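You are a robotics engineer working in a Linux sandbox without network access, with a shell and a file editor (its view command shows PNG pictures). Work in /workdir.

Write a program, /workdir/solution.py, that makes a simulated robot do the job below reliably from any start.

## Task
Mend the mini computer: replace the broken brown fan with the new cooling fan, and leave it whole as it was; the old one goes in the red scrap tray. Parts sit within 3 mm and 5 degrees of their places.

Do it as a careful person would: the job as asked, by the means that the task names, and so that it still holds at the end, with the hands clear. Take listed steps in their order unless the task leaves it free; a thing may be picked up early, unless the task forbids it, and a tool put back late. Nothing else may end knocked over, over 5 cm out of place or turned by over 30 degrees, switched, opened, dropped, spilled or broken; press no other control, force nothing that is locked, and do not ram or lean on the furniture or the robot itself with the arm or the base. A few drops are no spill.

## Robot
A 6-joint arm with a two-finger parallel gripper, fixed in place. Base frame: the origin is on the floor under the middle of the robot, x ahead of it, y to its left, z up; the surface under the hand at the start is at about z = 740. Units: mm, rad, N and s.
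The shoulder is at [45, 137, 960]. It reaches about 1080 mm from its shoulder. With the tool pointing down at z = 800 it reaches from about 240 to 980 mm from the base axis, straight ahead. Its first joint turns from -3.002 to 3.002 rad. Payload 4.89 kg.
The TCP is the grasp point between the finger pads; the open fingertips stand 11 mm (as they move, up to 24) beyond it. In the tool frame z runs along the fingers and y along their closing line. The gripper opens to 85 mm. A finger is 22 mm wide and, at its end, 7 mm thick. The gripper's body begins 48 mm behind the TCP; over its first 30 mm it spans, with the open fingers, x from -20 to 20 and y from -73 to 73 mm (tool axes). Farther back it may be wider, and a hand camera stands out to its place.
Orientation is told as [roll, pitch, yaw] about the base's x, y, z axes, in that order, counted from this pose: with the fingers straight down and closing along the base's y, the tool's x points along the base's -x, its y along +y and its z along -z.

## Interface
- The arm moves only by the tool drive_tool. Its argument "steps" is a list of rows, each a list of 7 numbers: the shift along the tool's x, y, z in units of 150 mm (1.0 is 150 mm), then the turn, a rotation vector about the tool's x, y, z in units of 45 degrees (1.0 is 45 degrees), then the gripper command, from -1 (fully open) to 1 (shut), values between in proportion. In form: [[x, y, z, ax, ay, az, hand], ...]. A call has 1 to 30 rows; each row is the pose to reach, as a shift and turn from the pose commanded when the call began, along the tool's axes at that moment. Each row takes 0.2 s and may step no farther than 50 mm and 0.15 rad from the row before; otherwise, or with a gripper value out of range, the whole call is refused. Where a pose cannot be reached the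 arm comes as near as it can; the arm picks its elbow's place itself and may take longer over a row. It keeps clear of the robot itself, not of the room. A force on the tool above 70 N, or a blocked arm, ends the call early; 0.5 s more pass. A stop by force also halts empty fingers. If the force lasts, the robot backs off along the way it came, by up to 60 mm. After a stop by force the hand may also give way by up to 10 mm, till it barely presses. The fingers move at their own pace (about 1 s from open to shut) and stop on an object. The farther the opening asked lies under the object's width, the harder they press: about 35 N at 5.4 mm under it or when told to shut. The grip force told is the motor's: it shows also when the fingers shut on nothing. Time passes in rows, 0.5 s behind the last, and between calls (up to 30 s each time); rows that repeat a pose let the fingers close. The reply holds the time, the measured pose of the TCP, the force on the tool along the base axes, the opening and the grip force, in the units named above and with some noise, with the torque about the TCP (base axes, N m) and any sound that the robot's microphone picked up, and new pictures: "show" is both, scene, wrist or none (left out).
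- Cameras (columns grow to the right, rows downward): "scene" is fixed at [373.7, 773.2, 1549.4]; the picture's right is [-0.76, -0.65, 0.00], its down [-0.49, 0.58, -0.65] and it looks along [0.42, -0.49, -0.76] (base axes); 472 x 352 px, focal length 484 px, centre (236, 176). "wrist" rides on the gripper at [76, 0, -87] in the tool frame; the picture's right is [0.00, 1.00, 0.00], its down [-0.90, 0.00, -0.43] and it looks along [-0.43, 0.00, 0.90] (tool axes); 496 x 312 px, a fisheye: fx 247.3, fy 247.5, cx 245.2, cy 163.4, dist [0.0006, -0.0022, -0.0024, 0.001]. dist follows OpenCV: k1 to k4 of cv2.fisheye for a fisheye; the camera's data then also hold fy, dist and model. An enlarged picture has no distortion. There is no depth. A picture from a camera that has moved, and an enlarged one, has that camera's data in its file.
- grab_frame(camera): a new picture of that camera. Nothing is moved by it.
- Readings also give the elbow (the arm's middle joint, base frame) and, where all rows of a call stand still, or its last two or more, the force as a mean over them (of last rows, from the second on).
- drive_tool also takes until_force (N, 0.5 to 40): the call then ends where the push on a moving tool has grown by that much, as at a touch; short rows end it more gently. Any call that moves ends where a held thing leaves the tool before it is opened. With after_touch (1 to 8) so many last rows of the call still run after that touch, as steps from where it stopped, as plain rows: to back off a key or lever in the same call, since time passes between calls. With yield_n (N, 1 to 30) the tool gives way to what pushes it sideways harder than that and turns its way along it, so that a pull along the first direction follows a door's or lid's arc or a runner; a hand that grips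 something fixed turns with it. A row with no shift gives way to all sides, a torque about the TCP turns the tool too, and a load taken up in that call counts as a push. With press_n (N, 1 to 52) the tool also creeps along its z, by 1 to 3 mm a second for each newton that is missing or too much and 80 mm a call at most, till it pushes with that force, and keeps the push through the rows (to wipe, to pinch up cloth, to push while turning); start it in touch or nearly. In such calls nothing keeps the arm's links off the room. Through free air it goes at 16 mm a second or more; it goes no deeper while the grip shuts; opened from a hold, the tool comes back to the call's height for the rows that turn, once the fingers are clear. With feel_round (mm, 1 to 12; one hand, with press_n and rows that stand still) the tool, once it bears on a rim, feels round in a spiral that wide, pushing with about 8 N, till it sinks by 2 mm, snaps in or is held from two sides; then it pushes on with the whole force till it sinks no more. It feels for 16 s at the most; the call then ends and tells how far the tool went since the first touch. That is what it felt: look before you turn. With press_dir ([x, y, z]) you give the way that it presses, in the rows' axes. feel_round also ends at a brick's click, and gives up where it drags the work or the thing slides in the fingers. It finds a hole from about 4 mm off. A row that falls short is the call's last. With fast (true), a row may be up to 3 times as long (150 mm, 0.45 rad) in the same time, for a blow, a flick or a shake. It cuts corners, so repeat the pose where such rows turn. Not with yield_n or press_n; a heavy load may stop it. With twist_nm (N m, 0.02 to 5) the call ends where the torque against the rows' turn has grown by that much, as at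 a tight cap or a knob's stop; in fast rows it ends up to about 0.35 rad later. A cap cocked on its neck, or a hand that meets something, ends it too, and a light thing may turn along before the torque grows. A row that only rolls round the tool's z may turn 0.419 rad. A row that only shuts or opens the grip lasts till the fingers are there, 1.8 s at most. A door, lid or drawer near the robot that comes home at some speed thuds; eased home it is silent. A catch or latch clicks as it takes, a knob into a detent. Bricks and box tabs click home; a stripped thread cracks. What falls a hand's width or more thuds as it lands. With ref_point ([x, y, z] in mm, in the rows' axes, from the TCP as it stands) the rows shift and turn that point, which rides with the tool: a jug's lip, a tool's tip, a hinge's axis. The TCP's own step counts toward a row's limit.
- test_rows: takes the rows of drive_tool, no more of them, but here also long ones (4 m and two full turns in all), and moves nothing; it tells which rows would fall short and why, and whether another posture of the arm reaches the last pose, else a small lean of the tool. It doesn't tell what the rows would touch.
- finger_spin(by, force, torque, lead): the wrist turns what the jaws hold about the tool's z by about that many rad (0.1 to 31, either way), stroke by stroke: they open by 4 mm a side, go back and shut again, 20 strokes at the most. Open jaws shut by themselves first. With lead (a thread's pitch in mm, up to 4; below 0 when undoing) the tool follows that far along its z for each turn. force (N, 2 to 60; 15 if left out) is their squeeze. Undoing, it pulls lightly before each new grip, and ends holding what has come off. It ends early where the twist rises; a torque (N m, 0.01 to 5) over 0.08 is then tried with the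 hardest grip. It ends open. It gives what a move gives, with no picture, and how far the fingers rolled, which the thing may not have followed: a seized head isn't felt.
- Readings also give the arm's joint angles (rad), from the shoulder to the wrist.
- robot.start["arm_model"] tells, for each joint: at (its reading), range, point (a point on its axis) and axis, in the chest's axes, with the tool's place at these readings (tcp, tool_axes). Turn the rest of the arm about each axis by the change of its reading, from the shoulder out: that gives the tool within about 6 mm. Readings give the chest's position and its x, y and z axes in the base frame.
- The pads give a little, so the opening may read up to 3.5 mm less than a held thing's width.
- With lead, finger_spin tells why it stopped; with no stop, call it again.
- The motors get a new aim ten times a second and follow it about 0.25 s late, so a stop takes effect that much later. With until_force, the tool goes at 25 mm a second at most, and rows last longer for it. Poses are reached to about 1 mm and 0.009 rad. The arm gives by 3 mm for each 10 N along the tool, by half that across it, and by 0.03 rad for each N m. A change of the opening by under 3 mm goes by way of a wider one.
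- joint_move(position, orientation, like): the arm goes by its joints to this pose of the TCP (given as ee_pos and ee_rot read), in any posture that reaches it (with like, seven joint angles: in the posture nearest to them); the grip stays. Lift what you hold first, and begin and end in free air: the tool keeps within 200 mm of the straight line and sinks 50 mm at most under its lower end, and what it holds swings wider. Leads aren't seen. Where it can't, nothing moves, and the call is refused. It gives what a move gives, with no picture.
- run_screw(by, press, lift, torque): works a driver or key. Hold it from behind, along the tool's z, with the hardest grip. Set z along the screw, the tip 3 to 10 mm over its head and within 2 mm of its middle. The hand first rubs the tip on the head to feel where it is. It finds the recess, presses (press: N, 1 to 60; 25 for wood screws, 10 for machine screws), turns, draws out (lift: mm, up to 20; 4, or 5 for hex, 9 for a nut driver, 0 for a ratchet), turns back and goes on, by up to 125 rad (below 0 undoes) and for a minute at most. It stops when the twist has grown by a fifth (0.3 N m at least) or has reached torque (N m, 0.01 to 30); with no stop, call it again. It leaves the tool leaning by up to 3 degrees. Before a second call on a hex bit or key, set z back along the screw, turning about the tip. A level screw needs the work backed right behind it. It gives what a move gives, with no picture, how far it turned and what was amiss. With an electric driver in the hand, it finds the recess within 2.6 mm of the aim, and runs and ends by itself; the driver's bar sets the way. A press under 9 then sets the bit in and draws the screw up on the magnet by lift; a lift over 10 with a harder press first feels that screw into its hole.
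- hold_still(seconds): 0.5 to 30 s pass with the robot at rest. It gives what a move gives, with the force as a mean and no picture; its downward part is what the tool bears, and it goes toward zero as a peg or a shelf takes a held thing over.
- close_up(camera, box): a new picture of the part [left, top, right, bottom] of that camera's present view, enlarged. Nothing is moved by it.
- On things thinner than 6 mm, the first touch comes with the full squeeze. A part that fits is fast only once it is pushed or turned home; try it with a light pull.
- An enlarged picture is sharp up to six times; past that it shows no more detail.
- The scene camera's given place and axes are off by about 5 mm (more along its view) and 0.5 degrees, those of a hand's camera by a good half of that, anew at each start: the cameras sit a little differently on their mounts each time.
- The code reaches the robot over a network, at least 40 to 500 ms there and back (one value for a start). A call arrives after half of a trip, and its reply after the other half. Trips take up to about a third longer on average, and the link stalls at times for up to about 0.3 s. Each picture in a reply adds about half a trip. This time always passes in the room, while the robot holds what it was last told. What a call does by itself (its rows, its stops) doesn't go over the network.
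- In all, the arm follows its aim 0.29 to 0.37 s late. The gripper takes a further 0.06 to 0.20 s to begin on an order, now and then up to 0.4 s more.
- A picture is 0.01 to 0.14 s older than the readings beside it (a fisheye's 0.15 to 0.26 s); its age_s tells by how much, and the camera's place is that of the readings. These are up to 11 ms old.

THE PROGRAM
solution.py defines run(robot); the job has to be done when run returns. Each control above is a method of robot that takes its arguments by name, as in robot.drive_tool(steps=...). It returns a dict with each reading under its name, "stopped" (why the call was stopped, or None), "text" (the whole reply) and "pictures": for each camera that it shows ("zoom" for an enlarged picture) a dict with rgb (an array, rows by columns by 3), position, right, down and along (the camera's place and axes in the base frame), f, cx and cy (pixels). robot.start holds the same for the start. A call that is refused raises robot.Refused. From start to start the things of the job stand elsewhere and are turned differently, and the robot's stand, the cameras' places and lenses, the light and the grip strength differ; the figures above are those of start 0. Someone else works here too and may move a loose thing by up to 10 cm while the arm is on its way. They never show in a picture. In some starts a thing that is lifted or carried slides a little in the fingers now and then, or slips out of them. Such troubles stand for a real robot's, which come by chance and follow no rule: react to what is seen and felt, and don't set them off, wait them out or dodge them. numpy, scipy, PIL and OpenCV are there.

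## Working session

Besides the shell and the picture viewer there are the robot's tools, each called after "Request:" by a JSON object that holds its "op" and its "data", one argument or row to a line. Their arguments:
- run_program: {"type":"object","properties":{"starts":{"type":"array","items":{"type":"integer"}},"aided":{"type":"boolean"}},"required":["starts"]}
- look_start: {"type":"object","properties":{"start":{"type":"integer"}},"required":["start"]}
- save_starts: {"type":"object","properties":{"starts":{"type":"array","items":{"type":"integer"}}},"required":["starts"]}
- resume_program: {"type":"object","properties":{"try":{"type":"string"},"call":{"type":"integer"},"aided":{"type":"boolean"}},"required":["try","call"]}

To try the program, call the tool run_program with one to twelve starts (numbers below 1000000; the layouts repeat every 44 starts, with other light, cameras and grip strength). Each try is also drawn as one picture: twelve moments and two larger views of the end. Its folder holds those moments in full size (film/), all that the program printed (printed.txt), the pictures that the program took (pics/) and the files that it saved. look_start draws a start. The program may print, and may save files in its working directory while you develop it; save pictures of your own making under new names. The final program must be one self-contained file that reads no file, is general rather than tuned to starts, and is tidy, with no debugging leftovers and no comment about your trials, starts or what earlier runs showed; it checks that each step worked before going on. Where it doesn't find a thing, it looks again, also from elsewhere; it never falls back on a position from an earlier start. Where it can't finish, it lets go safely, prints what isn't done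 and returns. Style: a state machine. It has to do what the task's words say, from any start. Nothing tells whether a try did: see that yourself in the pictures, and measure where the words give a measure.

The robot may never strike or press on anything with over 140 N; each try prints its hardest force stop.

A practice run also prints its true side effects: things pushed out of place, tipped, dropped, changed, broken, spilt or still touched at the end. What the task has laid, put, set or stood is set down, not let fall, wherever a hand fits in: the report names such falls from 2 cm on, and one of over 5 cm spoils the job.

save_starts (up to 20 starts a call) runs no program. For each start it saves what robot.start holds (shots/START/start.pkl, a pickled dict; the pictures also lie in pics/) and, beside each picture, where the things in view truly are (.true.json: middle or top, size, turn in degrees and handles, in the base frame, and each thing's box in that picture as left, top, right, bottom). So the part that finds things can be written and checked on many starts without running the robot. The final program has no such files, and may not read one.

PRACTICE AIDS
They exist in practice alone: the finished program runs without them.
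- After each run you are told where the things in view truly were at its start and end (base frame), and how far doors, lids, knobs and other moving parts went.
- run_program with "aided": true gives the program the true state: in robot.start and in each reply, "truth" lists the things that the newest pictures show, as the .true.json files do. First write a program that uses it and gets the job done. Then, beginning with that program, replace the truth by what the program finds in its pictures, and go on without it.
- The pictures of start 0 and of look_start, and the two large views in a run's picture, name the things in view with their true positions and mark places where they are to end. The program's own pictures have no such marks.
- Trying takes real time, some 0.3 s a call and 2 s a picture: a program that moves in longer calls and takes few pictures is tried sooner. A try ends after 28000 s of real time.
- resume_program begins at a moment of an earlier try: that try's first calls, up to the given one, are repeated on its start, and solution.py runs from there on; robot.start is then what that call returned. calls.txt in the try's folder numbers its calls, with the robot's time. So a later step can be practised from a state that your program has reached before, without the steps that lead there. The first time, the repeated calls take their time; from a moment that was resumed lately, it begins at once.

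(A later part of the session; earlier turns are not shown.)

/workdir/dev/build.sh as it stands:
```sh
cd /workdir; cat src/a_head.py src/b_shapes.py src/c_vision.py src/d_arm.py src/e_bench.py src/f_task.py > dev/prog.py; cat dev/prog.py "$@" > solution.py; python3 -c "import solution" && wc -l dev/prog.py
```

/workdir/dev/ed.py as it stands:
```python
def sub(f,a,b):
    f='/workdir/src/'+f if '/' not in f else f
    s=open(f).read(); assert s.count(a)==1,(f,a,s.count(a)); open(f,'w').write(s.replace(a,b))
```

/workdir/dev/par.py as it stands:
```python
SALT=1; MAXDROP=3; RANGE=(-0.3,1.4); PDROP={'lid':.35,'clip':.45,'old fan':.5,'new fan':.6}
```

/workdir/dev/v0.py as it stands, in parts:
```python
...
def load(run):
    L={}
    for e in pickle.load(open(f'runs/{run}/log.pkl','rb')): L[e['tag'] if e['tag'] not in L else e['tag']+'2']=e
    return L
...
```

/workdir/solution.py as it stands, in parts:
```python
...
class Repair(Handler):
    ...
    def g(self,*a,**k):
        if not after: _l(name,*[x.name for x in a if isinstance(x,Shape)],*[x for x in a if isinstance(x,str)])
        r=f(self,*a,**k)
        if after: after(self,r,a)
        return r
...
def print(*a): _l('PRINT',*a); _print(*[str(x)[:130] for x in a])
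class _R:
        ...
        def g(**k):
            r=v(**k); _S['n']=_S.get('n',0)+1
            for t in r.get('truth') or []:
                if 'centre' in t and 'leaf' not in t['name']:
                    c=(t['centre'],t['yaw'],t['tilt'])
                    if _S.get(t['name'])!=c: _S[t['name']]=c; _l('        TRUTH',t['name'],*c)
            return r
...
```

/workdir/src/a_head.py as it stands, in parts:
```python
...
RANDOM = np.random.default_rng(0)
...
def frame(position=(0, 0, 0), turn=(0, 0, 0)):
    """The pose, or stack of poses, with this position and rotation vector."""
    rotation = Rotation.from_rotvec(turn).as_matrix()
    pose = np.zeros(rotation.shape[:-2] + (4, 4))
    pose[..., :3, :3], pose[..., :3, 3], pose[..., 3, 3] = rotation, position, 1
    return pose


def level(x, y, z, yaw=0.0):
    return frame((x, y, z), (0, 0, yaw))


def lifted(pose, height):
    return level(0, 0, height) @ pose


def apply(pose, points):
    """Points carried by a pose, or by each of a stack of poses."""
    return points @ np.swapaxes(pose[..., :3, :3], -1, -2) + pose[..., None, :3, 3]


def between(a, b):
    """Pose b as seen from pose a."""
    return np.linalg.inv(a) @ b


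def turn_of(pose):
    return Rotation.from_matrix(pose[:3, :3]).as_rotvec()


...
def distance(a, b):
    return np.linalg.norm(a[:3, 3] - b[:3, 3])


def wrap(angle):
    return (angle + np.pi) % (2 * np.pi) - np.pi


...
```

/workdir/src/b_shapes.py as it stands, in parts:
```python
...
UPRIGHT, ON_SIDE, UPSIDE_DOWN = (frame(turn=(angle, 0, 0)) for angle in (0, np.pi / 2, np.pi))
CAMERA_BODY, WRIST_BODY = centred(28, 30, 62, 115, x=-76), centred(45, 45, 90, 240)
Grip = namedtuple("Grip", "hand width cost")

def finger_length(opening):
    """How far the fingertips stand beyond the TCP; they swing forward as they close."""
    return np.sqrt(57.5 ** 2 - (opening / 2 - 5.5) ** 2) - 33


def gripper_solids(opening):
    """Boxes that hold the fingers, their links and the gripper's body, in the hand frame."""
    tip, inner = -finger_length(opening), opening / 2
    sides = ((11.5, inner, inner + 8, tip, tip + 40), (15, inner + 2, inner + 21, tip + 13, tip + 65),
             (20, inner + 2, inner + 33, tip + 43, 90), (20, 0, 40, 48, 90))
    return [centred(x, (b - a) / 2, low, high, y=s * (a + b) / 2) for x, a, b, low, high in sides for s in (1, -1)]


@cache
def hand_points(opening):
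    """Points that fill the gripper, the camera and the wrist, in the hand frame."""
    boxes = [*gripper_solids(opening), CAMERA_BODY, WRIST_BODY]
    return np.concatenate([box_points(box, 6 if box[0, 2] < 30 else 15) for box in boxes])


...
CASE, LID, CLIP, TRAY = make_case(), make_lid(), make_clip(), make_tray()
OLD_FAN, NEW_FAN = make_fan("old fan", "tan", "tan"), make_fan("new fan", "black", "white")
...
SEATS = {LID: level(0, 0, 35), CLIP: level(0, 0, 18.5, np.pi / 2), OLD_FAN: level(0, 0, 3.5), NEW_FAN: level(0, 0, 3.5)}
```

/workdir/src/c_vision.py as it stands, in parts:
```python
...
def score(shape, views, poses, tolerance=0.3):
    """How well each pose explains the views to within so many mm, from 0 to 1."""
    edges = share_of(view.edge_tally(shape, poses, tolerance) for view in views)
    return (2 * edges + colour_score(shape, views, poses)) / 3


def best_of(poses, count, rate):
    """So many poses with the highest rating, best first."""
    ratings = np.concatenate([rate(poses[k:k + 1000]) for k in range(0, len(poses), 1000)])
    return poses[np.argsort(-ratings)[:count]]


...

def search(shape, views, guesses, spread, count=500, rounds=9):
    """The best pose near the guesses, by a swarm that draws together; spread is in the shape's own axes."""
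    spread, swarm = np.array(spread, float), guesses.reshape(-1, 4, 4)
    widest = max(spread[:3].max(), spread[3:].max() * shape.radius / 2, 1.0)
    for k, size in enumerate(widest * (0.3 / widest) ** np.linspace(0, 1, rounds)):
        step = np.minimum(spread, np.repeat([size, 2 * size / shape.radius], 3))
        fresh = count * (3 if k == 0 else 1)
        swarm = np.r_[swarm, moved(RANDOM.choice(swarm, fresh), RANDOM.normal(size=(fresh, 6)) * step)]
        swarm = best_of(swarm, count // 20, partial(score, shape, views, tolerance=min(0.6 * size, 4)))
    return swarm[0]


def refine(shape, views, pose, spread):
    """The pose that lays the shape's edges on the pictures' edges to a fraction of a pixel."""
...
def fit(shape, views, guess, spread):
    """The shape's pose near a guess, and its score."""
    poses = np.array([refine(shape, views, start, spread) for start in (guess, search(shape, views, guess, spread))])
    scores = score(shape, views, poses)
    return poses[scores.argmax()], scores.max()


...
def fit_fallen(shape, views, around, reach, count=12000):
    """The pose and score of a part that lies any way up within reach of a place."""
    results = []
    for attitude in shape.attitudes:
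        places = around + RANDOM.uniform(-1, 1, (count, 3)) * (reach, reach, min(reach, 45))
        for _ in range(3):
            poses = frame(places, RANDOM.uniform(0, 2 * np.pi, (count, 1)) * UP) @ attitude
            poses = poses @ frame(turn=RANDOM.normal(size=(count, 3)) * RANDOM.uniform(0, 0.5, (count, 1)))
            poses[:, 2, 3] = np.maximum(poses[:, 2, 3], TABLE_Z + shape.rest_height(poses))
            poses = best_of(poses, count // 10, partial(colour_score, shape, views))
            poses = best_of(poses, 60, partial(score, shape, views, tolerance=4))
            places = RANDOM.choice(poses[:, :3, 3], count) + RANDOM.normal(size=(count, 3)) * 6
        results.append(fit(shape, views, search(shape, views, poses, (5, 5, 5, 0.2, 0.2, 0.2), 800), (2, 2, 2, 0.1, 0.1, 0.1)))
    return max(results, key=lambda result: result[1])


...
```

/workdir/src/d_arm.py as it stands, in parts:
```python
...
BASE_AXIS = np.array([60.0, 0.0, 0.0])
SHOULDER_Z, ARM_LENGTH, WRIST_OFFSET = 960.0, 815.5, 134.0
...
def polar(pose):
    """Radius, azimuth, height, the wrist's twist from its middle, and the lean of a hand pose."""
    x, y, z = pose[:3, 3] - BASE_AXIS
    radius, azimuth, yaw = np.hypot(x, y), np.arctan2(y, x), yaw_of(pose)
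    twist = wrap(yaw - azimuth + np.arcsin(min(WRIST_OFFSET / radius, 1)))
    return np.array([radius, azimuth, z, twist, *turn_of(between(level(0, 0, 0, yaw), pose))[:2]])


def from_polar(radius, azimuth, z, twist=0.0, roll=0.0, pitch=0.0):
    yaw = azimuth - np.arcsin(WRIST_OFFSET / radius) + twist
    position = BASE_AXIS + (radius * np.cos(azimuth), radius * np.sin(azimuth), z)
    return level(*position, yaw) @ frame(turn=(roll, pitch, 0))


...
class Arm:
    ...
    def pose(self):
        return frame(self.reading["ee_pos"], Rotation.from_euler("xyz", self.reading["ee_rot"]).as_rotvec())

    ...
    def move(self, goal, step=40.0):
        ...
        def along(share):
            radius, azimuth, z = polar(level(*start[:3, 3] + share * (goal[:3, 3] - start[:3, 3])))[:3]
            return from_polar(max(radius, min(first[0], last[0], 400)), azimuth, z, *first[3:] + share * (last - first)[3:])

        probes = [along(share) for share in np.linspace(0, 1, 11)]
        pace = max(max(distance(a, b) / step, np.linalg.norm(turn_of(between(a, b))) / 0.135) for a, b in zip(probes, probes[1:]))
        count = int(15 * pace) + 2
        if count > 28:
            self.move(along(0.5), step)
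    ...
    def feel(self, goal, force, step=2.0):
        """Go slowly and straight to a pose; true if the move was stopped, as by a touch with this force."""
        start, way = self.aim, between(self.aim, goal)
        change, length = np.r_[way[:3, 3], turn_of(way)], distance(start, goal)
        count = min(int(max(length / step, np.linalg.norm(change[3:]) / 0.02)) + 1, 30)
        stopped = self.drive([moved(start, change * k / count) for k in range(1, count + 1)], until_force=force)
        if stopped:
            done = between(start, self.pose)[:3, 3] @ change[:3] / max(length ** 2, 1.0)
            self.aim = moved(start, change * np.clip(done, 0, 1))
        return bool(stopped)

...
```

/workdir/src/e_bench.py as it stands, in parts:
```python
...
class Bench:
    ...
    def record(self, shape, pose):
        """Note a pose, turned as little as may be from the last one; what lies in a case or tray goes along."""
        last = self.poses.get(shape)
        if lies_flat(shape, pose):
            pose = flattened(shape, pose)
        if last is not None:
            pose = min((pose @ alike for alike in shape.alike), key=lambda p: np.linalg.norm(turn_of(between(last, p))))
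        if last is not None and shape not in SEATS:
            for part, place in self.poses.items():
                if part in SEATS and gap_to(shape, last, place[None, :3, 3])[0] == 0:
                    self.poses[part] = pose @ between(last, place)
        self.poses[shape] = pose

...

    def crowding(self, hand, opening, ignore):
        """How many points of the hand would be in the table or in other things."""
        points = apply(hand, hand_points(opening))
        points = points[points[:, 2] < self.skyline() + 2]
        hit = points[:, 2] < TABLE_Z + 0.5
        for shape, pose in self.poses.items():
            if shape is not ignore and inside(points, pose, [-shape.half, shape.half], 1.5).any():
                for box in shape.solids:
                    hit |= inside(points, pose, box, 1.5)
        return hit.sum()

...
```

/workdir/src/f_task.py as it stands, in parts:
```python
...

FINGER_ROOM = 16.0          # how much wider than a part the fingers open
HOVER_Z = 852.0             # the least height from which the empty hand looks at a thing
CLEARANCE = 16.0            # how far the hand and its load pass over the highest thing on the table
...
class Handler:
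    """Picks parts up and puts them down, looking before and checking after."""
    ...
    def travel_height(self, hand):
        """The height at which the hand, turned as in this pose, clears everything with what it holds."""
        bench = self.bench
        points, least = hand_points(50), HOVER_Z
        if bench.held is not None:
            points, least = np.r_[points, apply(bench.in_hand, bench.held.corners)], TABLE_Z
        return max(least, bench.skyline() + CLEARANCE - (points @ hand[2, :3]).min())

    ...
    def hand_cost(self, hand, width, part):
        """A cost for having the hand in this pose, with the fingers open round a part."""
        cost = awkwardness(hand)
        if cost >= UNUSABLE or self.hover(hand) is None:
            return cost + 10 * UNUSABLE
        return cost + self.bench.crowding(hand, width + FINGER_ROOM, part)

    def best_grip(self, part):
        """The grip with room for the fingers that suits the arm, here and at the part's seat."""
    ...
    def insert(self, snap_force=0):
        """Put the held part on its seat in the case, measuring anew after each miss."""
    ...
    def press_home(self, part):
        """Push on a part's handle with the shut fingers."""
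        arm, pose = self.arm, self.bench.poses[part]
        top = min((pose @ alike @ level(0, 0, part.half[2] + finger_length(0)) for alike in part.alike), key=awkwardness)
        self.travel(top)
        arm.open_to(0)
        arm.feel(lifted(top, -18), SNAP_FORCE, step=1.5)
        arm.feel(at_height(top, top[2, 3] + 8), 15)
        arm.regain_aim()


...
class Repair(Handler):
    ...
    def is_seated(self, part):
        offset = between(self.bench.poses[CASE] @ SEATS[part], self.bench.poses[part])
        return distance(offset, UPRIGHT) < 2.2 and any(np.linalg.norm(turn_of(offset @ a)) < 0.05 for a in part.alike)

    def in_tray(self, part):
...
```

View /workdir/dev/s.png

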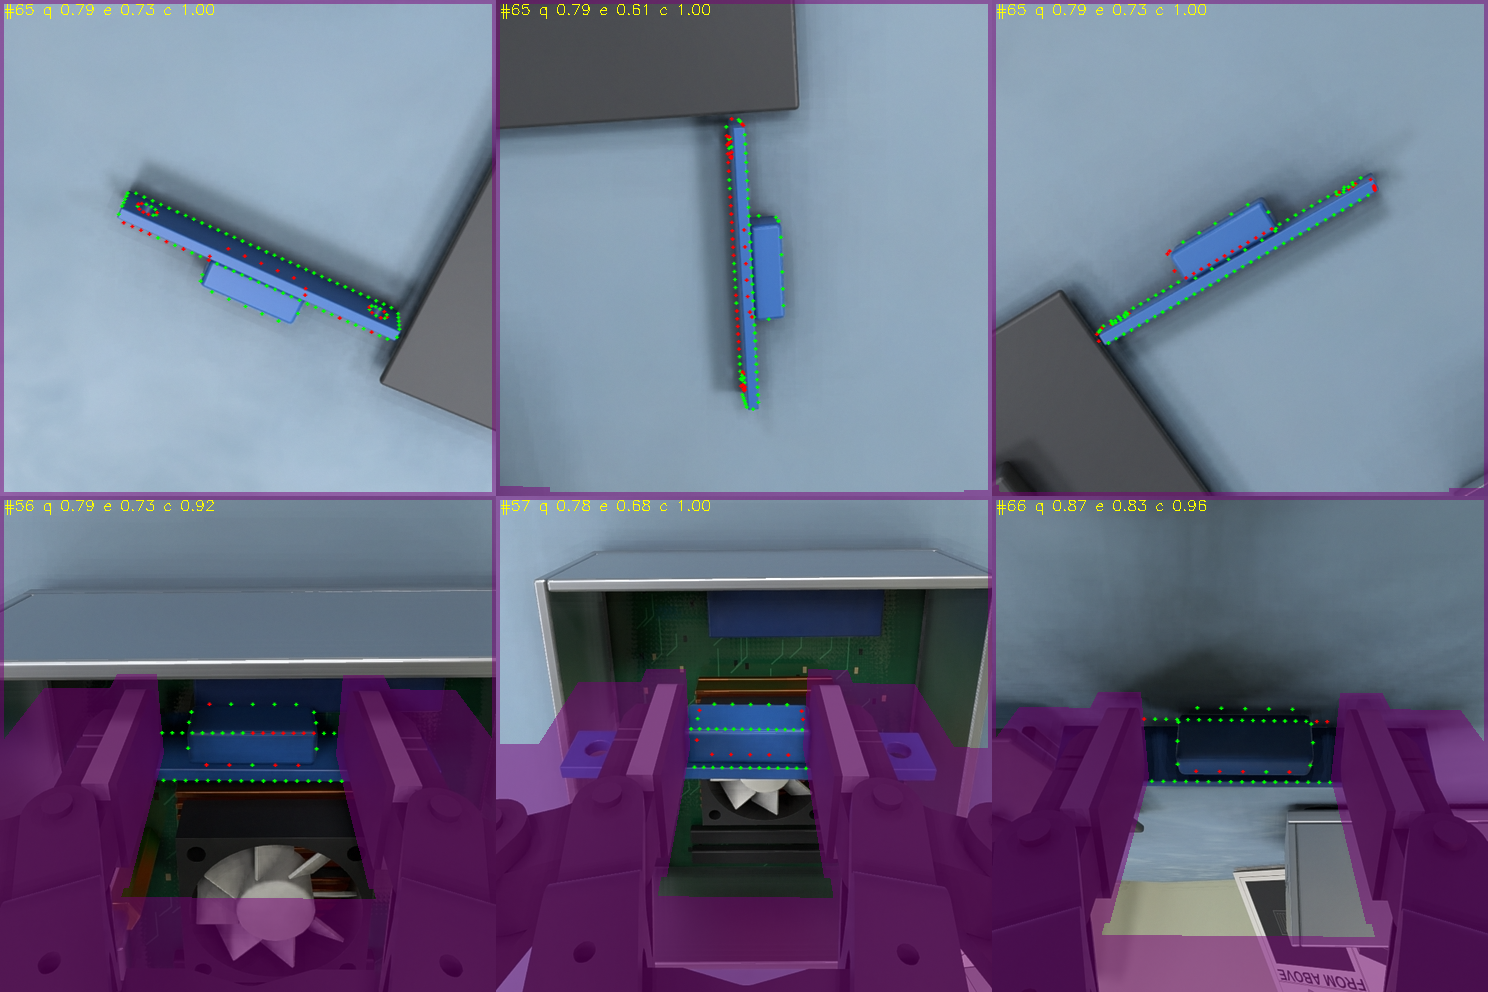

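```bash
cd /workdir && python3 - <<'EOF'
import sys; sys.path.insert(0,'dev')
from ed import sub
# prior in the fit
sub('src/c_vision.py','''def search(shape, views, guesses, spread, count=500, rounds=9):
    """The best pose near the guesses, by a swarm that draws together; spread is in the shape's own axes."""
    spread, swarm = np.array(spread, float), guesses.reshape(-1, 4, 4)
''','''def straying(guess, spread, poses):
    """A penalty for each pose that grows with its distance from a guess, counted in spreads."""
    offsets = between(guess, poses)
    changes = np.c_[offsets[:, :3, 3], turn_of(offsets)]
    return 0.02 * ((changes / np.add(spread, 1e-6)) ** 2).sum(axis=1)


def search(shape, views, guesses, spread, penalty=lambda poses: 0, count=500, rounds=9):
    """The best pose near the guesses, by a swarm that draws together; spread is in the shape's own axes."""
    spread, swarm = np.array(spread, float), guesses.reshape(-1, 4, 4)
''')
sub('src/c_vision.py','''        swarm = best_of(swarm, count // 20, partial(score, shape, views, tolerance=min(0.6 * size, 4)))
''','''        swarm = best_of(swarm, count // 20, lambda p: score(shape, views, p, min(0.6 * size, 4)) - penalty(p))
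''')
sub('src/c_vision.py','''    poses = np.array([refine(shape, views, start, spread) for start in (guess, search(shape, views, guess, spread))])
    scores = score(shape, views, poses)
    return poses[scores.argmax()], scores.max()
''','''    penalty = partial(straying, guess, spread)
    starts = guess, search(shape, views, guess, spread, penalty)
    poses = np.array([refine(shape, views, start, spread) for start in starts])
    scores = score(shape, views, poses)
    best = np.argmax(scores - penalty(poses))
    return poses[best], scores[best]
''')
sub('src/c_vision.py','''        results.append(fit(shape, views, search(shape, views, poses, (5, 5, 5, 0.2, 0.2, 0.2), 800), (2, 2, 2, 0.1, 0.1, 0.1)))
''','''        rough = search(shape, views, poses, (5, 5, 5, 0.2, 0.2, 0.2), count=800)
        results.append(fit(shape, views, rough, (3, 3, 3, 0.15, 0.15, 0.15)))
''')
sub('src/a_head.py','Rotation.from_matrix(pose[:3, :3])','Rotation.from_matrix(pose[..., :3, :3])')
sub('src/a_head.py','''def level(x, y, z, yaw=0.0):
    return frame((x, y, z), (0, 0, yaw))
''','''def level(x, y, z, yaw=0.0):
    c, s = np.cos(yaw), np.sin(yaw)
    return np.array([[c, -s, 0, x], [s, c, 0, y], [0, 0, 1, z], [0, 0, 0, 1]], float)
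''')
# lean counted in the frame that faces away from the base
sub('src/d_arm.py','''    return np.array([radius, azimuth, z, twist, *turn_of(between(level(0, 0, 0, yaw), pose))[:2]])
''','''    lean = turn_of(level(0, 0, 0, -azimuth) @ pose @ level(0, 0, 0, azimuth - yaw))
    return np.array([radius, azimuth, z, twist, *lean[:2]])
''')
sub('src/d_arm.py','''    yaw = azimuth - np.arcsin(WRIST_OFFSET / radius) + twist
    position = BASE_AXIS + (radius * np.cos(azimuth), radius * np.sin(azimuth), z)
    return level(*position, yaw) @ frame(turn=(roll, pitch, 0))
''','''    turn = level(0, 0, 0, twist - np.arcsin(WRIST_OFFSET / radius))
    return level(*BASE_AXIS, azimuth) @ frame((radius, 0, z), (roll, pitch, 0)) @ turn
''')
sub('src/d_arm.py','''            radius, azimuth, z = polar(level(*start[:3, 3] + share * (goal[:3, 3] - start[:3, 3])))[:3]
            return from_polar(max(radius, min(first[0], last[0], 400)), azimuth, z, *first[3:] + share * (last - first)[3:])

        probes = [along(share) for share in np.linspace(0, 1, 11)]
        pace = max(max(distance(a, b) / step, np.linalg.norm(turn_of(between(a, b))) / 0.135) for a, b in zip(probes, probes[1:]))
''','''            radius, azimuth, z = polar(level(*start[:3, 3] + share * (goal[:3, 3] - start[:3, 3])))[:3]
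            turns = first[3:] + share * (last - first)[3:]
            return from_polar(max(radius, min(first[0], last[0], 400)), azimuth, z, *turns)

        probes = [along(share) for share in np.linspace(0, 1, 11)]
        pace = max(max(distance(a, b) / step, angle_between(a, b) / 0.135) for a, b in zip(probes, probes[1:]))
''')
sub('src/a_head.py','''def wrap(angle):''','''def angle_between(a, b):
    return np.linalg.norm(turn_of(between(a, b)))


def wrap(angle):''')
sub('src/d_arm.py','''        count = min(int(max(length / step, np.linalg.norm(change[3:]) / 0.02)) + 1, 30)''','''        count = min(int(max(length / step, angle_between(start, goal) / 0.02)) + 1, 30)''')
sub('src/e_bench.py','''key=lambda p: np.linalg.norm(turn_of(between(last, p))))''','''key=partial(angle_between, last))''')
sub('src/f_task.py','''        offset = between(self.bench.poses[CASE] @ SEATS[part], self.bench.poses[part])
        return distance(offset, UPRIGHT) < 2.2 and any(np.linalg.norm(turn_of(offset @ a)) < 0.05 for a in part.alike)
''','''        seat, pose = self.bench.poses[CASE] @ SEATS[part], self.bench.poses[part]
        return distance(seat, pose) < 2.2 and any(angle_between(seat @ alike, pose) < 0.05 for alike in part.alike)
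''')
# room for the fingers, open and shut
sub('src/b_shapes.py','''def hand_points(opening):
    """Points that fill the gripper, the camera and the wrist, in the hand frame."""
    boxes = [*gripper_solids(opening), CAMERA_BODY, WRIST_BODY]
''','''def hand_points(width):
    """Points that fill the wrist, the camera and the fingers, both open and shut on this width."""
    boxes = [*gripper_solids(width), *gripper_solids(width + FINGER_ROOM), CAMERA_BODY, WRIST_BODY]
''')
sub('src/b_shapes.py','''Grip = namedtuple(''','''FINGER_ROOM = 16.0          # how much wider than a part the fingers open
Grip = namedtuple(''')
sub('src/f_task.py','''FINGER_ROOM = 16.0          # how much wider than a part the fingers open
''','')
sub('src/f_task.py','crowding(hand, width + FINGER_ROOM, part)','crowding(hand, width, part)')
sub('src/e_bench.py','''    def crowding(self, hand, opening, ignore):
        """How many points of the hand would be in the table or in other things."""
        points = apply(hand, hand_points(opening))''','''    def crowding(self, hand, width, ignore):
        """How many points of the hand would be in the table or in other things."""
        points = apply(hand, hand_points(width))''')
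sub('src/f_task.py','''        top = min((pose @ alike @ level(0, 0, part.half[2] + finger_length(0)) for alike in part.alike), key=awkwardness)
''','''        top = min((lifted(pose @ alike, part.half[2] + finger_length(0)) for alike in part.alike), key=awkwardness)
''')
sub('src/f_task.py','points, least = hand_points(50), HOVER_Z','points, least = hand_points(40), HOVER_Z')
EOF
sh dev/build.sh; cat > dev/t5.py <<'EOF'
import sys,time,pickle; sys.path.insert(0,'.')
from solution import *
class R: 
    Refused=ValueError
    start=pickle.load(open('shots/0/start.pkl','rb'))
h=Handler(R()); b=h.bench
for k in range(200):
    p=frame(RANDOM.uniform(400,700,3),RANDOM.normal(size=3)*.4)
    assert np.allclose(from_polar(*polar(p)),p)
b.poses={CASE:level(723,575,770,np.radians(-79)),LID:level(510,480,752),CLIP:level(538,670,747.5),TRAY:level(774,198,752.5)}
b.poses[NEW_FAN]=b.poses[CASE]@frame((50.5,-28,-2),(0,.22,0))
import cProfile,pstats
pr=cProfile.Profile(); pr.enable(); t=time.time(); g=h.best_grip(NEW_FAN); pr.disable(); print(time.time()-t,len(hand_points(50)))
hand=b.poses[NEW_FAN]@g.hand; print(np.round(between(b.poses[CASE],hand),2),h.hand_cost(hand,50,NEW_FAN))
pstats.Stats(pr).sort_stats('cumtime').print_stats(14)
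EOF
python3 dev/t5.py | cut -c1-140
```

```text
1284 dev/prog.py
0.35580921173095703 5400
[[ -0.06  -0.98   0.21  54.52]
 [  0.97   0.     0.26 -22.54]
 [ -0.25   0.22   0.94  15.98]
 [  0.     0.     0.     1.  ]] 61.996527240817855
         253510 function calls (251458 primitive calls) in 0.356 seconds

   Ordered by: cumulative time
   List reduced from 123 to 14 due to restriction <14>

   ncalls  tottime  percall  cumtime  percall filename:lineno(function)
        1    0.000    0.000    0.356    0.356 /workdir/solution.py:928(best_grip)
   2053/1    0.001    0.000    0.356    0.356 {built-in method builtins.min}
      114    0.001    0.000    0.352    0.003 /workdir/solution.py:932(cost)
      570    0.007    0.000    0.252    0.000 /workdir/solution.py:858(awkwardness)
      570    0.002    0.000    0.203    0.000 /workdir/solution.py:934(<genexpr>)
      114    0.000    0.000    0.148    0.001 /workdir/solution.py:921(hand_cost)
     1140    0.016    0.000    0.136    0.000 /workdir/solution.py:550(polar)
      627    0.020    0.000    0.104    0.000 /workdir/solution.py:564(posture)
     1140    0.026    0.000    0.103    0.000 /workdir/solution.py:53(turn_of)
       51    0.004    0.000    0.078    0.002 /workdir/solution.py:824(crowding)
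      774    0.017    0.000    0.064    0.000 /workdir/solution.py:671(inside)
```

```bash
cd /workdir && echo "SALT=2; MAXDROP=3; RANGE=(-0.3,1.4); PDROP={'lid':.35,'clip':.45,'old fan':.5,'new fan':.6}" > dev/par.py && sh dev/build.sh dev/hook.py dev/par.py dev/drop.py
```

```text
1284 dev/prog.py
```

Request:
{"op": "run_program", "data": {
  "starts": [29,30,31,32,33,34,35,36,37,39,40,43],
  "aided": true
}}

```text
start 29: the program ran to its end; ended at 858 s after 306 calls; force stops 0; side effects: none; picture: runs/018_start29/film.png
truly, at the start (base frame, mm): mini computer case middle [577.0, 497.0, 770.0], turned -150.0 degrees; cooling fan middle [715.0, 316.0, 747.0], turned 119.0 degrees; vented lid middle [577.0, 497.0, 805.0], turned -150.0 degrees; red scrap tray top [789.0, 488.0, 744.0], turned 61.0 degrees
truly, at the end (base frame, mm): mini computer case middle [577.0, 497.0, 770.0], turned -150.0 degrees; vented lid middle [577.0, 497.0, 805.0], turned -149.0 degrees; broken brown fan middle [788.0, 489.0, 751.0], turned -28.0 degrees; red scrap tray top [790.0, 488.0, 744.0], turned 62.0 degrees; red scrap tray middle [790.0, 488.0, 752.0], turned 62.0 degrees
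Trouble with the step to put the old fan in the tray: the held thing left the tool
Trouble with the step to put the old fan in the tray: the fingers met something on their way to the old fan
Trouble with the step to put the old fan in the tray: the old fan hangs askew and has to be taken anew
Trouble with the step to put the old fan in the tray: the old fan hangs askew and has to be taken anew
Trouble with the step to put the old fan in the tray: the old fan hangs askew and has to be taken anew
Trouble with the step to put the lid back: the held thing left the tool
Done: the new fan is in, the computer is closed and the old fan is in the tray.

start 30: the program ran to its end; ended at 634 s after 240 calls; force stops 0; side effects: none; picture: runs/018_start30/film.png
truly, at the start (base frame, mm): mini computer case middle [747.0, 378.0, 770.0], turned -61.0 degrees; cooling fan middle [686.0, 209.0, 747.0], turned -161.0 degrees; vented lid middle [747.0, 378.0, 805.0], turned -61.0 degrees; red scrap tray top [718.0, 47.0, 744.0], turned -127.0 degrees; red scrap tray middle [718.0, 47.0, 752.0], turned -127.0 degrees
truly, at the end (base frame, mm): mini computer case middle [746.0, 378.0, 770.0], turned -61.0 degrees; vented lid middle [746.0, 378.0, 805.0], turned -60.0 degrees; broken brown fan middle [719.0, 46.0, 751.0], turned -126.0 degrees; red scrap tray top [718.0, 47.0, 744.0], turned -127.0 degrees; red scrap tray middle [718.0, 47.0, 752.0], turned -127.0 degrees
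Trouble with the step to take the lid off: the held thing left the tool
Trouble with the step to take the fan clip off: the held thing left the tool
Trouble with the step to take the fan clip off: the clip is no longer between the fingers
Trouble with the step to put the clip back: the held thing left the tool
Done: the new fan is in, the computer is closed and the old fan is in the tray.

start 31: the program ran to its end; ended at 1166 s after 470 calls; force stops 0; side effects: none; picture: runs/018_start31/film.png
truly, at the start (base frame, mm): mini computer case middle [550.0, 435.0, 770.0], turned -40.0 degrees; cooling fan middle [763.0, 261.0, 747.0], turned 90.0 degrees; vented lid middle [550.0, 435.0, 805.0], turned -40.0 degrees; red scrap tray top [629.0, 131.0, 744.0], turned -54.0 degrees; red scrap tray middle [629.0, 131.0, 752.0], turned -54.0 degrees
truly, at the end (base frame, mm): mini computer case middle [549.0, 435.0, 770.0], turned -40.0 degrees; vented lid middle [549.0, 435.0, 805.0], turned -40.0 degrees; broken brown fan middle [631.0, 131.0, 751.0], turned -55.0 degrees; red scrap tray top [629.0, 131.0, 744.0], turned -54.0 degrees; red scrap tray middle [629.0, 131.0, 752.0], turned -54.0 degrees
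Trouble with the step to take the lid off: the held thing left the tool
Trouble with the step to take the fan clip off: the held thing left the tool
Trouble with the step to take the fan clip off: the arm does not reach there
Trouble in freeing the hand: the arm does not reach there
Trouble in freeing the hand: the arm does not reach there
Trouble in freeing the hand: the arm does not reach there
Trouble in freeing the hand: the arm does not reach there
Trouble with the step to take the fan clip off: stopped in row 12: the held thing left the tool; the commanded pose is now the mea
Trouble with the step to take the fan clip off: stopped in row 11: the held thing left the tool; the commanded pose is now the mea
Trouble with the step to put the old fan in the tray: the held thing left the tool
Trouble with the step to put the clip back: stopped in row 12: the held thing left the tool; the commanded pose is now the measure
Trouble with the step to put the clip back: the clip hangs askew and has to be taken anew
Trouble with the step to put the lid back: the part slipped out of the fingers
Done: the new fan is in, the computer is closed and the old fan is in the tray.

start 32: the program ran to its end; ended at 863 s after 291 calls; force stops 0; side effects: none; picture: runs/018_start32/film.png
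truly, at the start (base frame, mm): mini computer case middle [617.0, 540.0, 770.0], turned -70.0 degrees; cooling fan middle [645.0, 340.0, 747.0], turned 153.0 degrees; vented lid middle [617.0, 540.0, 805.0], turned -70.0 degrees; red scrap tray top [710.0, 196.0, 744.0], turned -80.0 degrees; red scrap tray middle [710.0, 196.0, 752.0], turned -80.0 degrees
truly, at the end (base frame, mm): mini computer case middle [618.0, 540.0, 770.0], turned -70.0 degrees; vented lid middle [618.0, 540.0, 805.0], turned -70.0 degrees; broken brown fan middle [711.0, 197.0, 751.0], turned -170.0 degrees; red scrap tray top [710.0, 196.0, 744.0], turned -80.0 degrees; red scrap tray middle [710.0, 196.0, 752.0], turned -80.0 degrees
Trouble with the step to put the old fan in the tray: the held thing left the tool
Trouble with the step to put the old fan in the tray: the old fan hangs askew and has to be taken anew
Trouble with the step to put the old fan in the tray: the old fan hangs askew and has to be taken anew
Trouble with the step to fit the new fan: the held thing left the tool
Trouble with the step to put the lid back: stopped in row 12: the held thing left the tool; the commanded pose is now the measured
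Done: the new fan is in, the computer is closed and the old fan is in the tray.

start 33: the program ran to its end; ended at 544 s after 246 calls; force stops 0; side effects: none; picture: runs/018_start33/film.png
truly, at the start (base frame, mm): mini computer case middle [604.0, 620.0, 770.0], turned -97.0 degrees; cooling fan middle [766.0, 478.0, 747.0], turned 166.0 degrees; vented lid middle [604.0, 620.0, 805.0], turned -97.0 degrees; red scrap tray top [605.0, 332.0, 744.0], turned -98.0 degrees
truly, at the end (base frame, mm): mini computer case middle [603.0, 620.0, 770.0], turned -97.0 degrees; vented lid middle [603.0, 620.0, 805.0], turned -97.0 degrees; broken brown fan middle [609.0, 332.0, 751.0], turned 172.0 degrees; red scrap tray top [605.0, 332.0, 744.0], turned -98.0 degrees; red scrap tray middle [605.0, 332.0, 752.0], turned -98.0 degrees
Trouble with the step to put the old fan in the tray: the held thing left the tool
Trouble with the step to put the old fan in the tray: the held thing left the tool
Trouble with the step to put the lid back: the held thing left the tool
Done: the new fan is in, the computer is closed and the old fan is in the tray.

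start 34: the program ran to its end; ended at 582 s after 219 calls; force stops 0; side effects: none; picture: runs/018_start34/film.png
truly, at the start (base frame, mm): mini computer case middle [640.0, 602.0, 770.0], turned -95.0 degrees; cooling fan middle [724.0, 374.0, 747.0], turned 100.0 degrees; vented lid middle [640.0, 602.0, 805.0], turned -95.0 degrees; red scrap tray top [590.0, 393.0, 744.0], turned -23.0 degrees; red scrap tray middle [590.0, 393.0, 752.0], turned -23.0 degrees
truly, at the end (base frame, mm): mini computer case middle [640.0, 602.0, 770.0], turned -95.0 degrees; vented lid middle [640.0, 602.0, 805.0], turned -95.0 degrees; broken brown fan middle [589.0, 394.0, 751.0], turned -23.0 degrees; red scrap tray top [590.0, 393.0, 744.0], turned -23.0 degrees; red scrap tray middle [590.0, 393.0, 752.0], turned -23.0 degrees
Trouble with the step to take the lid off: the held thing left the tool
Trouble with the step to fit the new fan: the held thing left the tool
Trouble with the step to fit the new fan: the new fan hangs askew and has to be taken anew
Trouble in freeing the hand: the held thing left the tool
Done: the new fan is in, the computer is closed and the old fan is in the tray.

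start 35: the program ran to its end; ended at 651 s after 244 calls; force stops 0; side effects: none; picture: runs/018_start35/film.png
truly, at the start (base frame, mm): mini computer case middle [779.0, 432.0, 770.0], turned -90.0 degrees; cooling fan middle [636.0, 359.0, 747.0], turned 16.0 degrees; vented lid middle [779.0, 432.0, 805.0], turned -90.0 degrees; red scrap tray top [717.0, 151.0, 744.0], turned -102.0 degrees; red scrap tray middle [717.0, 151.0, 752.0], turned -102.0 degrees
truly, at the end (base frame, mm): mini computer case middle [779.0, 432.0, 770.0], turned -90.0 degrees; vented lid middle [779.0, 432.0, 805.0], turned -90.0 degrees; broken brown fan middle [717.0, 150.0, 751.0], turned 168.0 degrees; red scrap tray top [717.0, 151.0, 744.0], turned -102.0 degrees; red scrap tray middle [717.0, 151.0, 752.0], turned -102.0 degrees
Trouble with the step to take the lid off: the held thing left the tool
Trouble with the step to take the lid off: the held thing left the tool
Trouble with the step to put the old fan in the tray: the held thing left the tool
Trouble with the step to put the old fan in the tray: the old fan hangs askew and has to be taken anew
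Done: the new fan is in, the computer is closed and the old fan is in the tray.

start 36: the program ran to its end; ended at 1766 s after 1073 calls; force stops 0; side effects: none; picture: runs/018_start36/film.png
truly, at the start (base frame, mm): mini computer case middle [612.0, 443.0, 770.0], turned -134.0 degrees; cooling fan middle [664.0, 285.0, 747.0], turned 94.0 degrees; vented lid middle [612.0, 443.0, 805.0], turned -134.0 degrees; red scrap tray top [825.0, 133.0, 744.0], turned -54.0 degrees; red scrap tray middle [825.0, 133.0, 752.0], turned -54.0 degrees
truly, at the end (base frame, mm): mini computer case middle [611.0, 443.0, 770.0], turned -134.0 degrees; cooling fan middle [664.0, 285.0, 747.0], turned 94.0 degrees; blue fan clip middle [779.0, 254.0, 749.0], turned -63.0 degrees; vented lid middle [481.0, 249.0, 752.0], turned -134.0 degrees; broken brown fan middle [611.0, 443.0, 773.0], turned -134.0 degrees; red scrap tray top [826.0, 133.0, 744.0], turned -54.0 degrees; red scrap tray middle [826.0, 133.0, 752.0], turned -54.0 degrees; computer leaflet middle [851.0, 486.0, 873.0], turned -87.0 degrees
not reach there
Trouble in freeing the hand: the arm does not reach there
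Trouble in freeing the hand: the arm does not reach there
Trouble in freeing the hand: the arm does not reach there
Trouble with the step to take the fan clip off: the clip is nowhere to be seen
Trouble in freeing the hand: the arm does not reach there
Trouble in freeing the hand: the arm does not reach there
Trouble in freeing the hand: the arm does not reach there
Trouble in freeing the hand: the arm does not reach there
Trouble with the step to take the fan clip off: the clip is nowhere to be seen
Trouble in freeing the hand: the arm does not reach there
Trouble in freeing the hand: the arm does not reach there
Trouble in freeing the hand: the arm does not reach there
Trouble in freeing the hand: the arm does not reach there
Trouble with the step to take the fan clip off: the clip is nowhere to be seen
Trouble in freeing the hand: the arm does not reach there
Trouble in freeing the hand: the arm does not reach there
Trouble in freeing the hand: the arm does not reach there
Trouble in freeing the hand: the arm does not reach there
Trouble with the step to take the fan clip off: the clip is nowhere to be seen
Trouble in freeing the hand: the arm does not reach there
Trouble in freeing the hand: the arm does not reach there
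Trouble in freeing the hand: the arm does not reach there
Trouble in freeing the hand: the arm does not reach there
Trouble with the step to take the fan clip off: the clip is nowhere to be seen
Trouble in freeing the hand: the arm does not reach there
Trouble in freeing the hand: the arm does not reach there
Trouble in freeing the hand: the arm does not reach there
Trouble in freeing the hand: the arm does not reach there
Trouble with the step to take the fan clip off: the clip is nowhere to be seen
Trouble in freeing the hand: the arm does not reach there
Trouble in freeing the hand: the arm does not reach there
Trouble in freeing the hand: the arm does not reach there
Trouble in freeing the hand: the arm does not reach there
Trouble with the step to take the fan clip off: the clip is nowhere to be seen
Trouble in freeing the hand: the arm does not reach there
Trouble in freeing the hand: the arm does not reach there
Trouble in freeing the hand: the arm does not reach there
Trouble in freeing the hand: the arm does not reach there
Not done: take the fan clip off; put the old fan in the tray; fit the new fan; put the clip back; put the lid back; check the result

start 37: the program ran to its end; ended at 887 s after 301 calls; force stops 0; side effects: none; picture: runs/018_start37/film.png
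truly, at the start (base frame, mm): mini computer case middle [337.0, 791.0, 770.0], turned -45.0 degrees; cooling fan middle [380.0, 501.0, 747.0], turned 122.0 degrees; vented lid middle [337.0, 791.0, 805.0], turned -45.0 degrees; red scrap tray top [520.0, 624.0, 744.0], turned -116.0 degrees; red scrap tray middle [520.0, 624.0, 752.0], turned -116.0 degrees
truly, at the end (base frame, mm): mini computer case middle [337.0, 791.0, 770.0], turned -45.0 degrees; vented lid middle [337.0, 791.0, 805.0], turned -45.0 degrees; broken brown fan middle [522.0, 624.0, 751.0], turned -116.0 degrees; red scrap tray top [520.0, 624.0, 744.0], turned -116.0 degrees; red scrap tray middle [520.0, 624.0, 752.0], turned -116.0 degrees
Trouble with the step to take the fan clip off: the held thing left the tool
Trouble with the step to fit the new fan: the held thing left the tool
Trouble with the step to fit the new fan: the held thing left the tool
Trouble with the step to fit the new fan: the new fan hangs askew and has to be taken anew
Trouble with the step to fit the new fan: the new fan hangs askew and has to be taken anew
Trouble with the step to fit the new fan: the new fan hangs askew and has to be taken anew
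Done: the new fan is in, the computer is closed and the old fan is in the tray.

start 39: the program ran to its end; ended at 751 s after 252 calls; force stops 0; side effects: none; picture: runs/018_start39/film.png
truly, at the start (base frame, mm): mini computer case middle [615.0, 520.0, 770.0], turned -64.0 degrees; cooling fan middle [697.0, 372.0, 747.0], turned -99.0 degrees; vented lid middle [615.0, 520.0, 805.0], turned -64.0 degrees; red scrap tray top [755.0, 158.0, 744.0], turned -67.0 degrees; red scrap tray middle [755.0, 158.0, 752.0], turned -67.0 degrees
truly, at the end (base frame, mm): mini computer case middle [615.0, 520.0, 770.0], turned -64.0 degrees; vented lid middle [615.0, 520.0, 805.0], turned -64.0 degrees; broken brown fan middle [753.0, 156.0, 751.0], turned 112.0 degrees; red scrap tray top [755.0, 158.0, 744.0], turned -67.0 degrees; red scrap tray middle [755.0, 158.0, 752.0], turned -67.0 degrees
Trouble with the step to take the lid off: the part slipped out of the fingers
Trouble with the step to put the old fan in the tray: the held thing left the tool
Trouble with the step to fit the new fan: the held thing left the tool
Trouble with the step to fit the new fan: the held thing left the tool
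Trouble with the step to put the lid back: the lid is no longer between the fingers
Done: the new fan is in, the computer is closed and the old fan is in the tray.

start 40: the program ran to its end; ended at 501 s after 220 calls; force stops 0; side effects: none; picture: runs/018_start40/film.png
truly, at the start (base frame, mm): mini computer case middle [682.0, 493.0, 770.0], turned -122.0 degrees; cooling fan middle [641.0, 273.0, 747.0], turned -48.0 degrees; vented lid middle [682.0, 493.0, 805.0], turned -122.0 degrees; red scrap tray top [802.0, 242.0, 744.0], turned -63.0 degrees
truly, at the end (base frame, mm): mini computer case middle [682.0, 493.0, 770.0], turned -122.0 degrees; vented lid middle [682.0, 493.0, 805.0], turned -123.0 degrees; broken brown fan middle [802.0, 243.0, 751.0], turned -63.0 degrees; red scrap tray top [802.0, 242.0, 744.0], turned -63.0 degrees; red scrap tray middle [802.0, 242.0, 752.0], turned -63.0 degrees
Trouble with the step to take the fan clip off: the held thing left the tool
Trouble with the step to take the fan clip off: the held thing left the tool
Trouble with the step to take the fan clip off: the held thing left the tool
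Done: the new fan is in, the computer is closed and the old fan is in the tray.

start 43: the program ran to its end; ended at 1037 s after 287 calls; force stops 0; side effects: none; picture: runs/018_start43/film.png
truly, at the start (base frame, mm): mini computer case middle [769.0, 568.0, 770.0], turned -36.0 degrees; cooling fan middle [687.0, 357.0, 747.0], turned 80.0 degrees; vented lid middle [769.0, 568.0, 805.0], turned -36.0 degrees; red scrap tray top [843.0, 96.0, 744.0], turned -98.0 degrees
truly, at the end (base frame, mm): mini computer case middle [769.0, 568.0, 770.0], turned -36.0 degrees; cooling fan middle [687.0, 357.0, 747.0], turned 80.0 degrees; blue fan clip middle [733.0, 584.0, 759.0], turned 141.0 degrees; vented lid middle [541.0, 471.0, 752.0], turned -45.0 degrees; broken brown fan middle [770.0, 569.0, 773.0], turned -36.0 degrees; red scrap tray top [843.0, 96.0, 744.0], turned -98.0 degrees
Trouble with the step to take the lid off: the held thing left the tool
Trouble with the step to take the fan clip off: the held thing left the tool
Trouble with the step to take the fan clip off: the fingers missed the clip
Trouble with the step to take the fan clip off: the fingers missed the clip
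Trouble with the step to take the fan clip off: the fingers met something on their way to the clip
Trouble with the step to take the fan clip off: the fingers met something on their way to the clip
Trouble with the step to take the fan clip off: the fingers met something on their way to the clip
Trouble with the step to take the fan clip off: the fingers met something on their way to the clip
Trouble with the step to take the fan clip off: the clip is no longer between the fingers
Trouble with the step to take the fan clip off: the fingers met something on their way to the clip
Trouble with the step to take the fan clip off: the fingers met something on their way to the clip
Trouble with the step to take the fan clip off: the fingers met something on their way to the clip
Trouble with the step to take the fan clip off: the fingers met something on their way to the clip
Not done: take the fan clip off; put the old fan in the tray; fit the new fan; put the clip back; put the lid back; check the result
```

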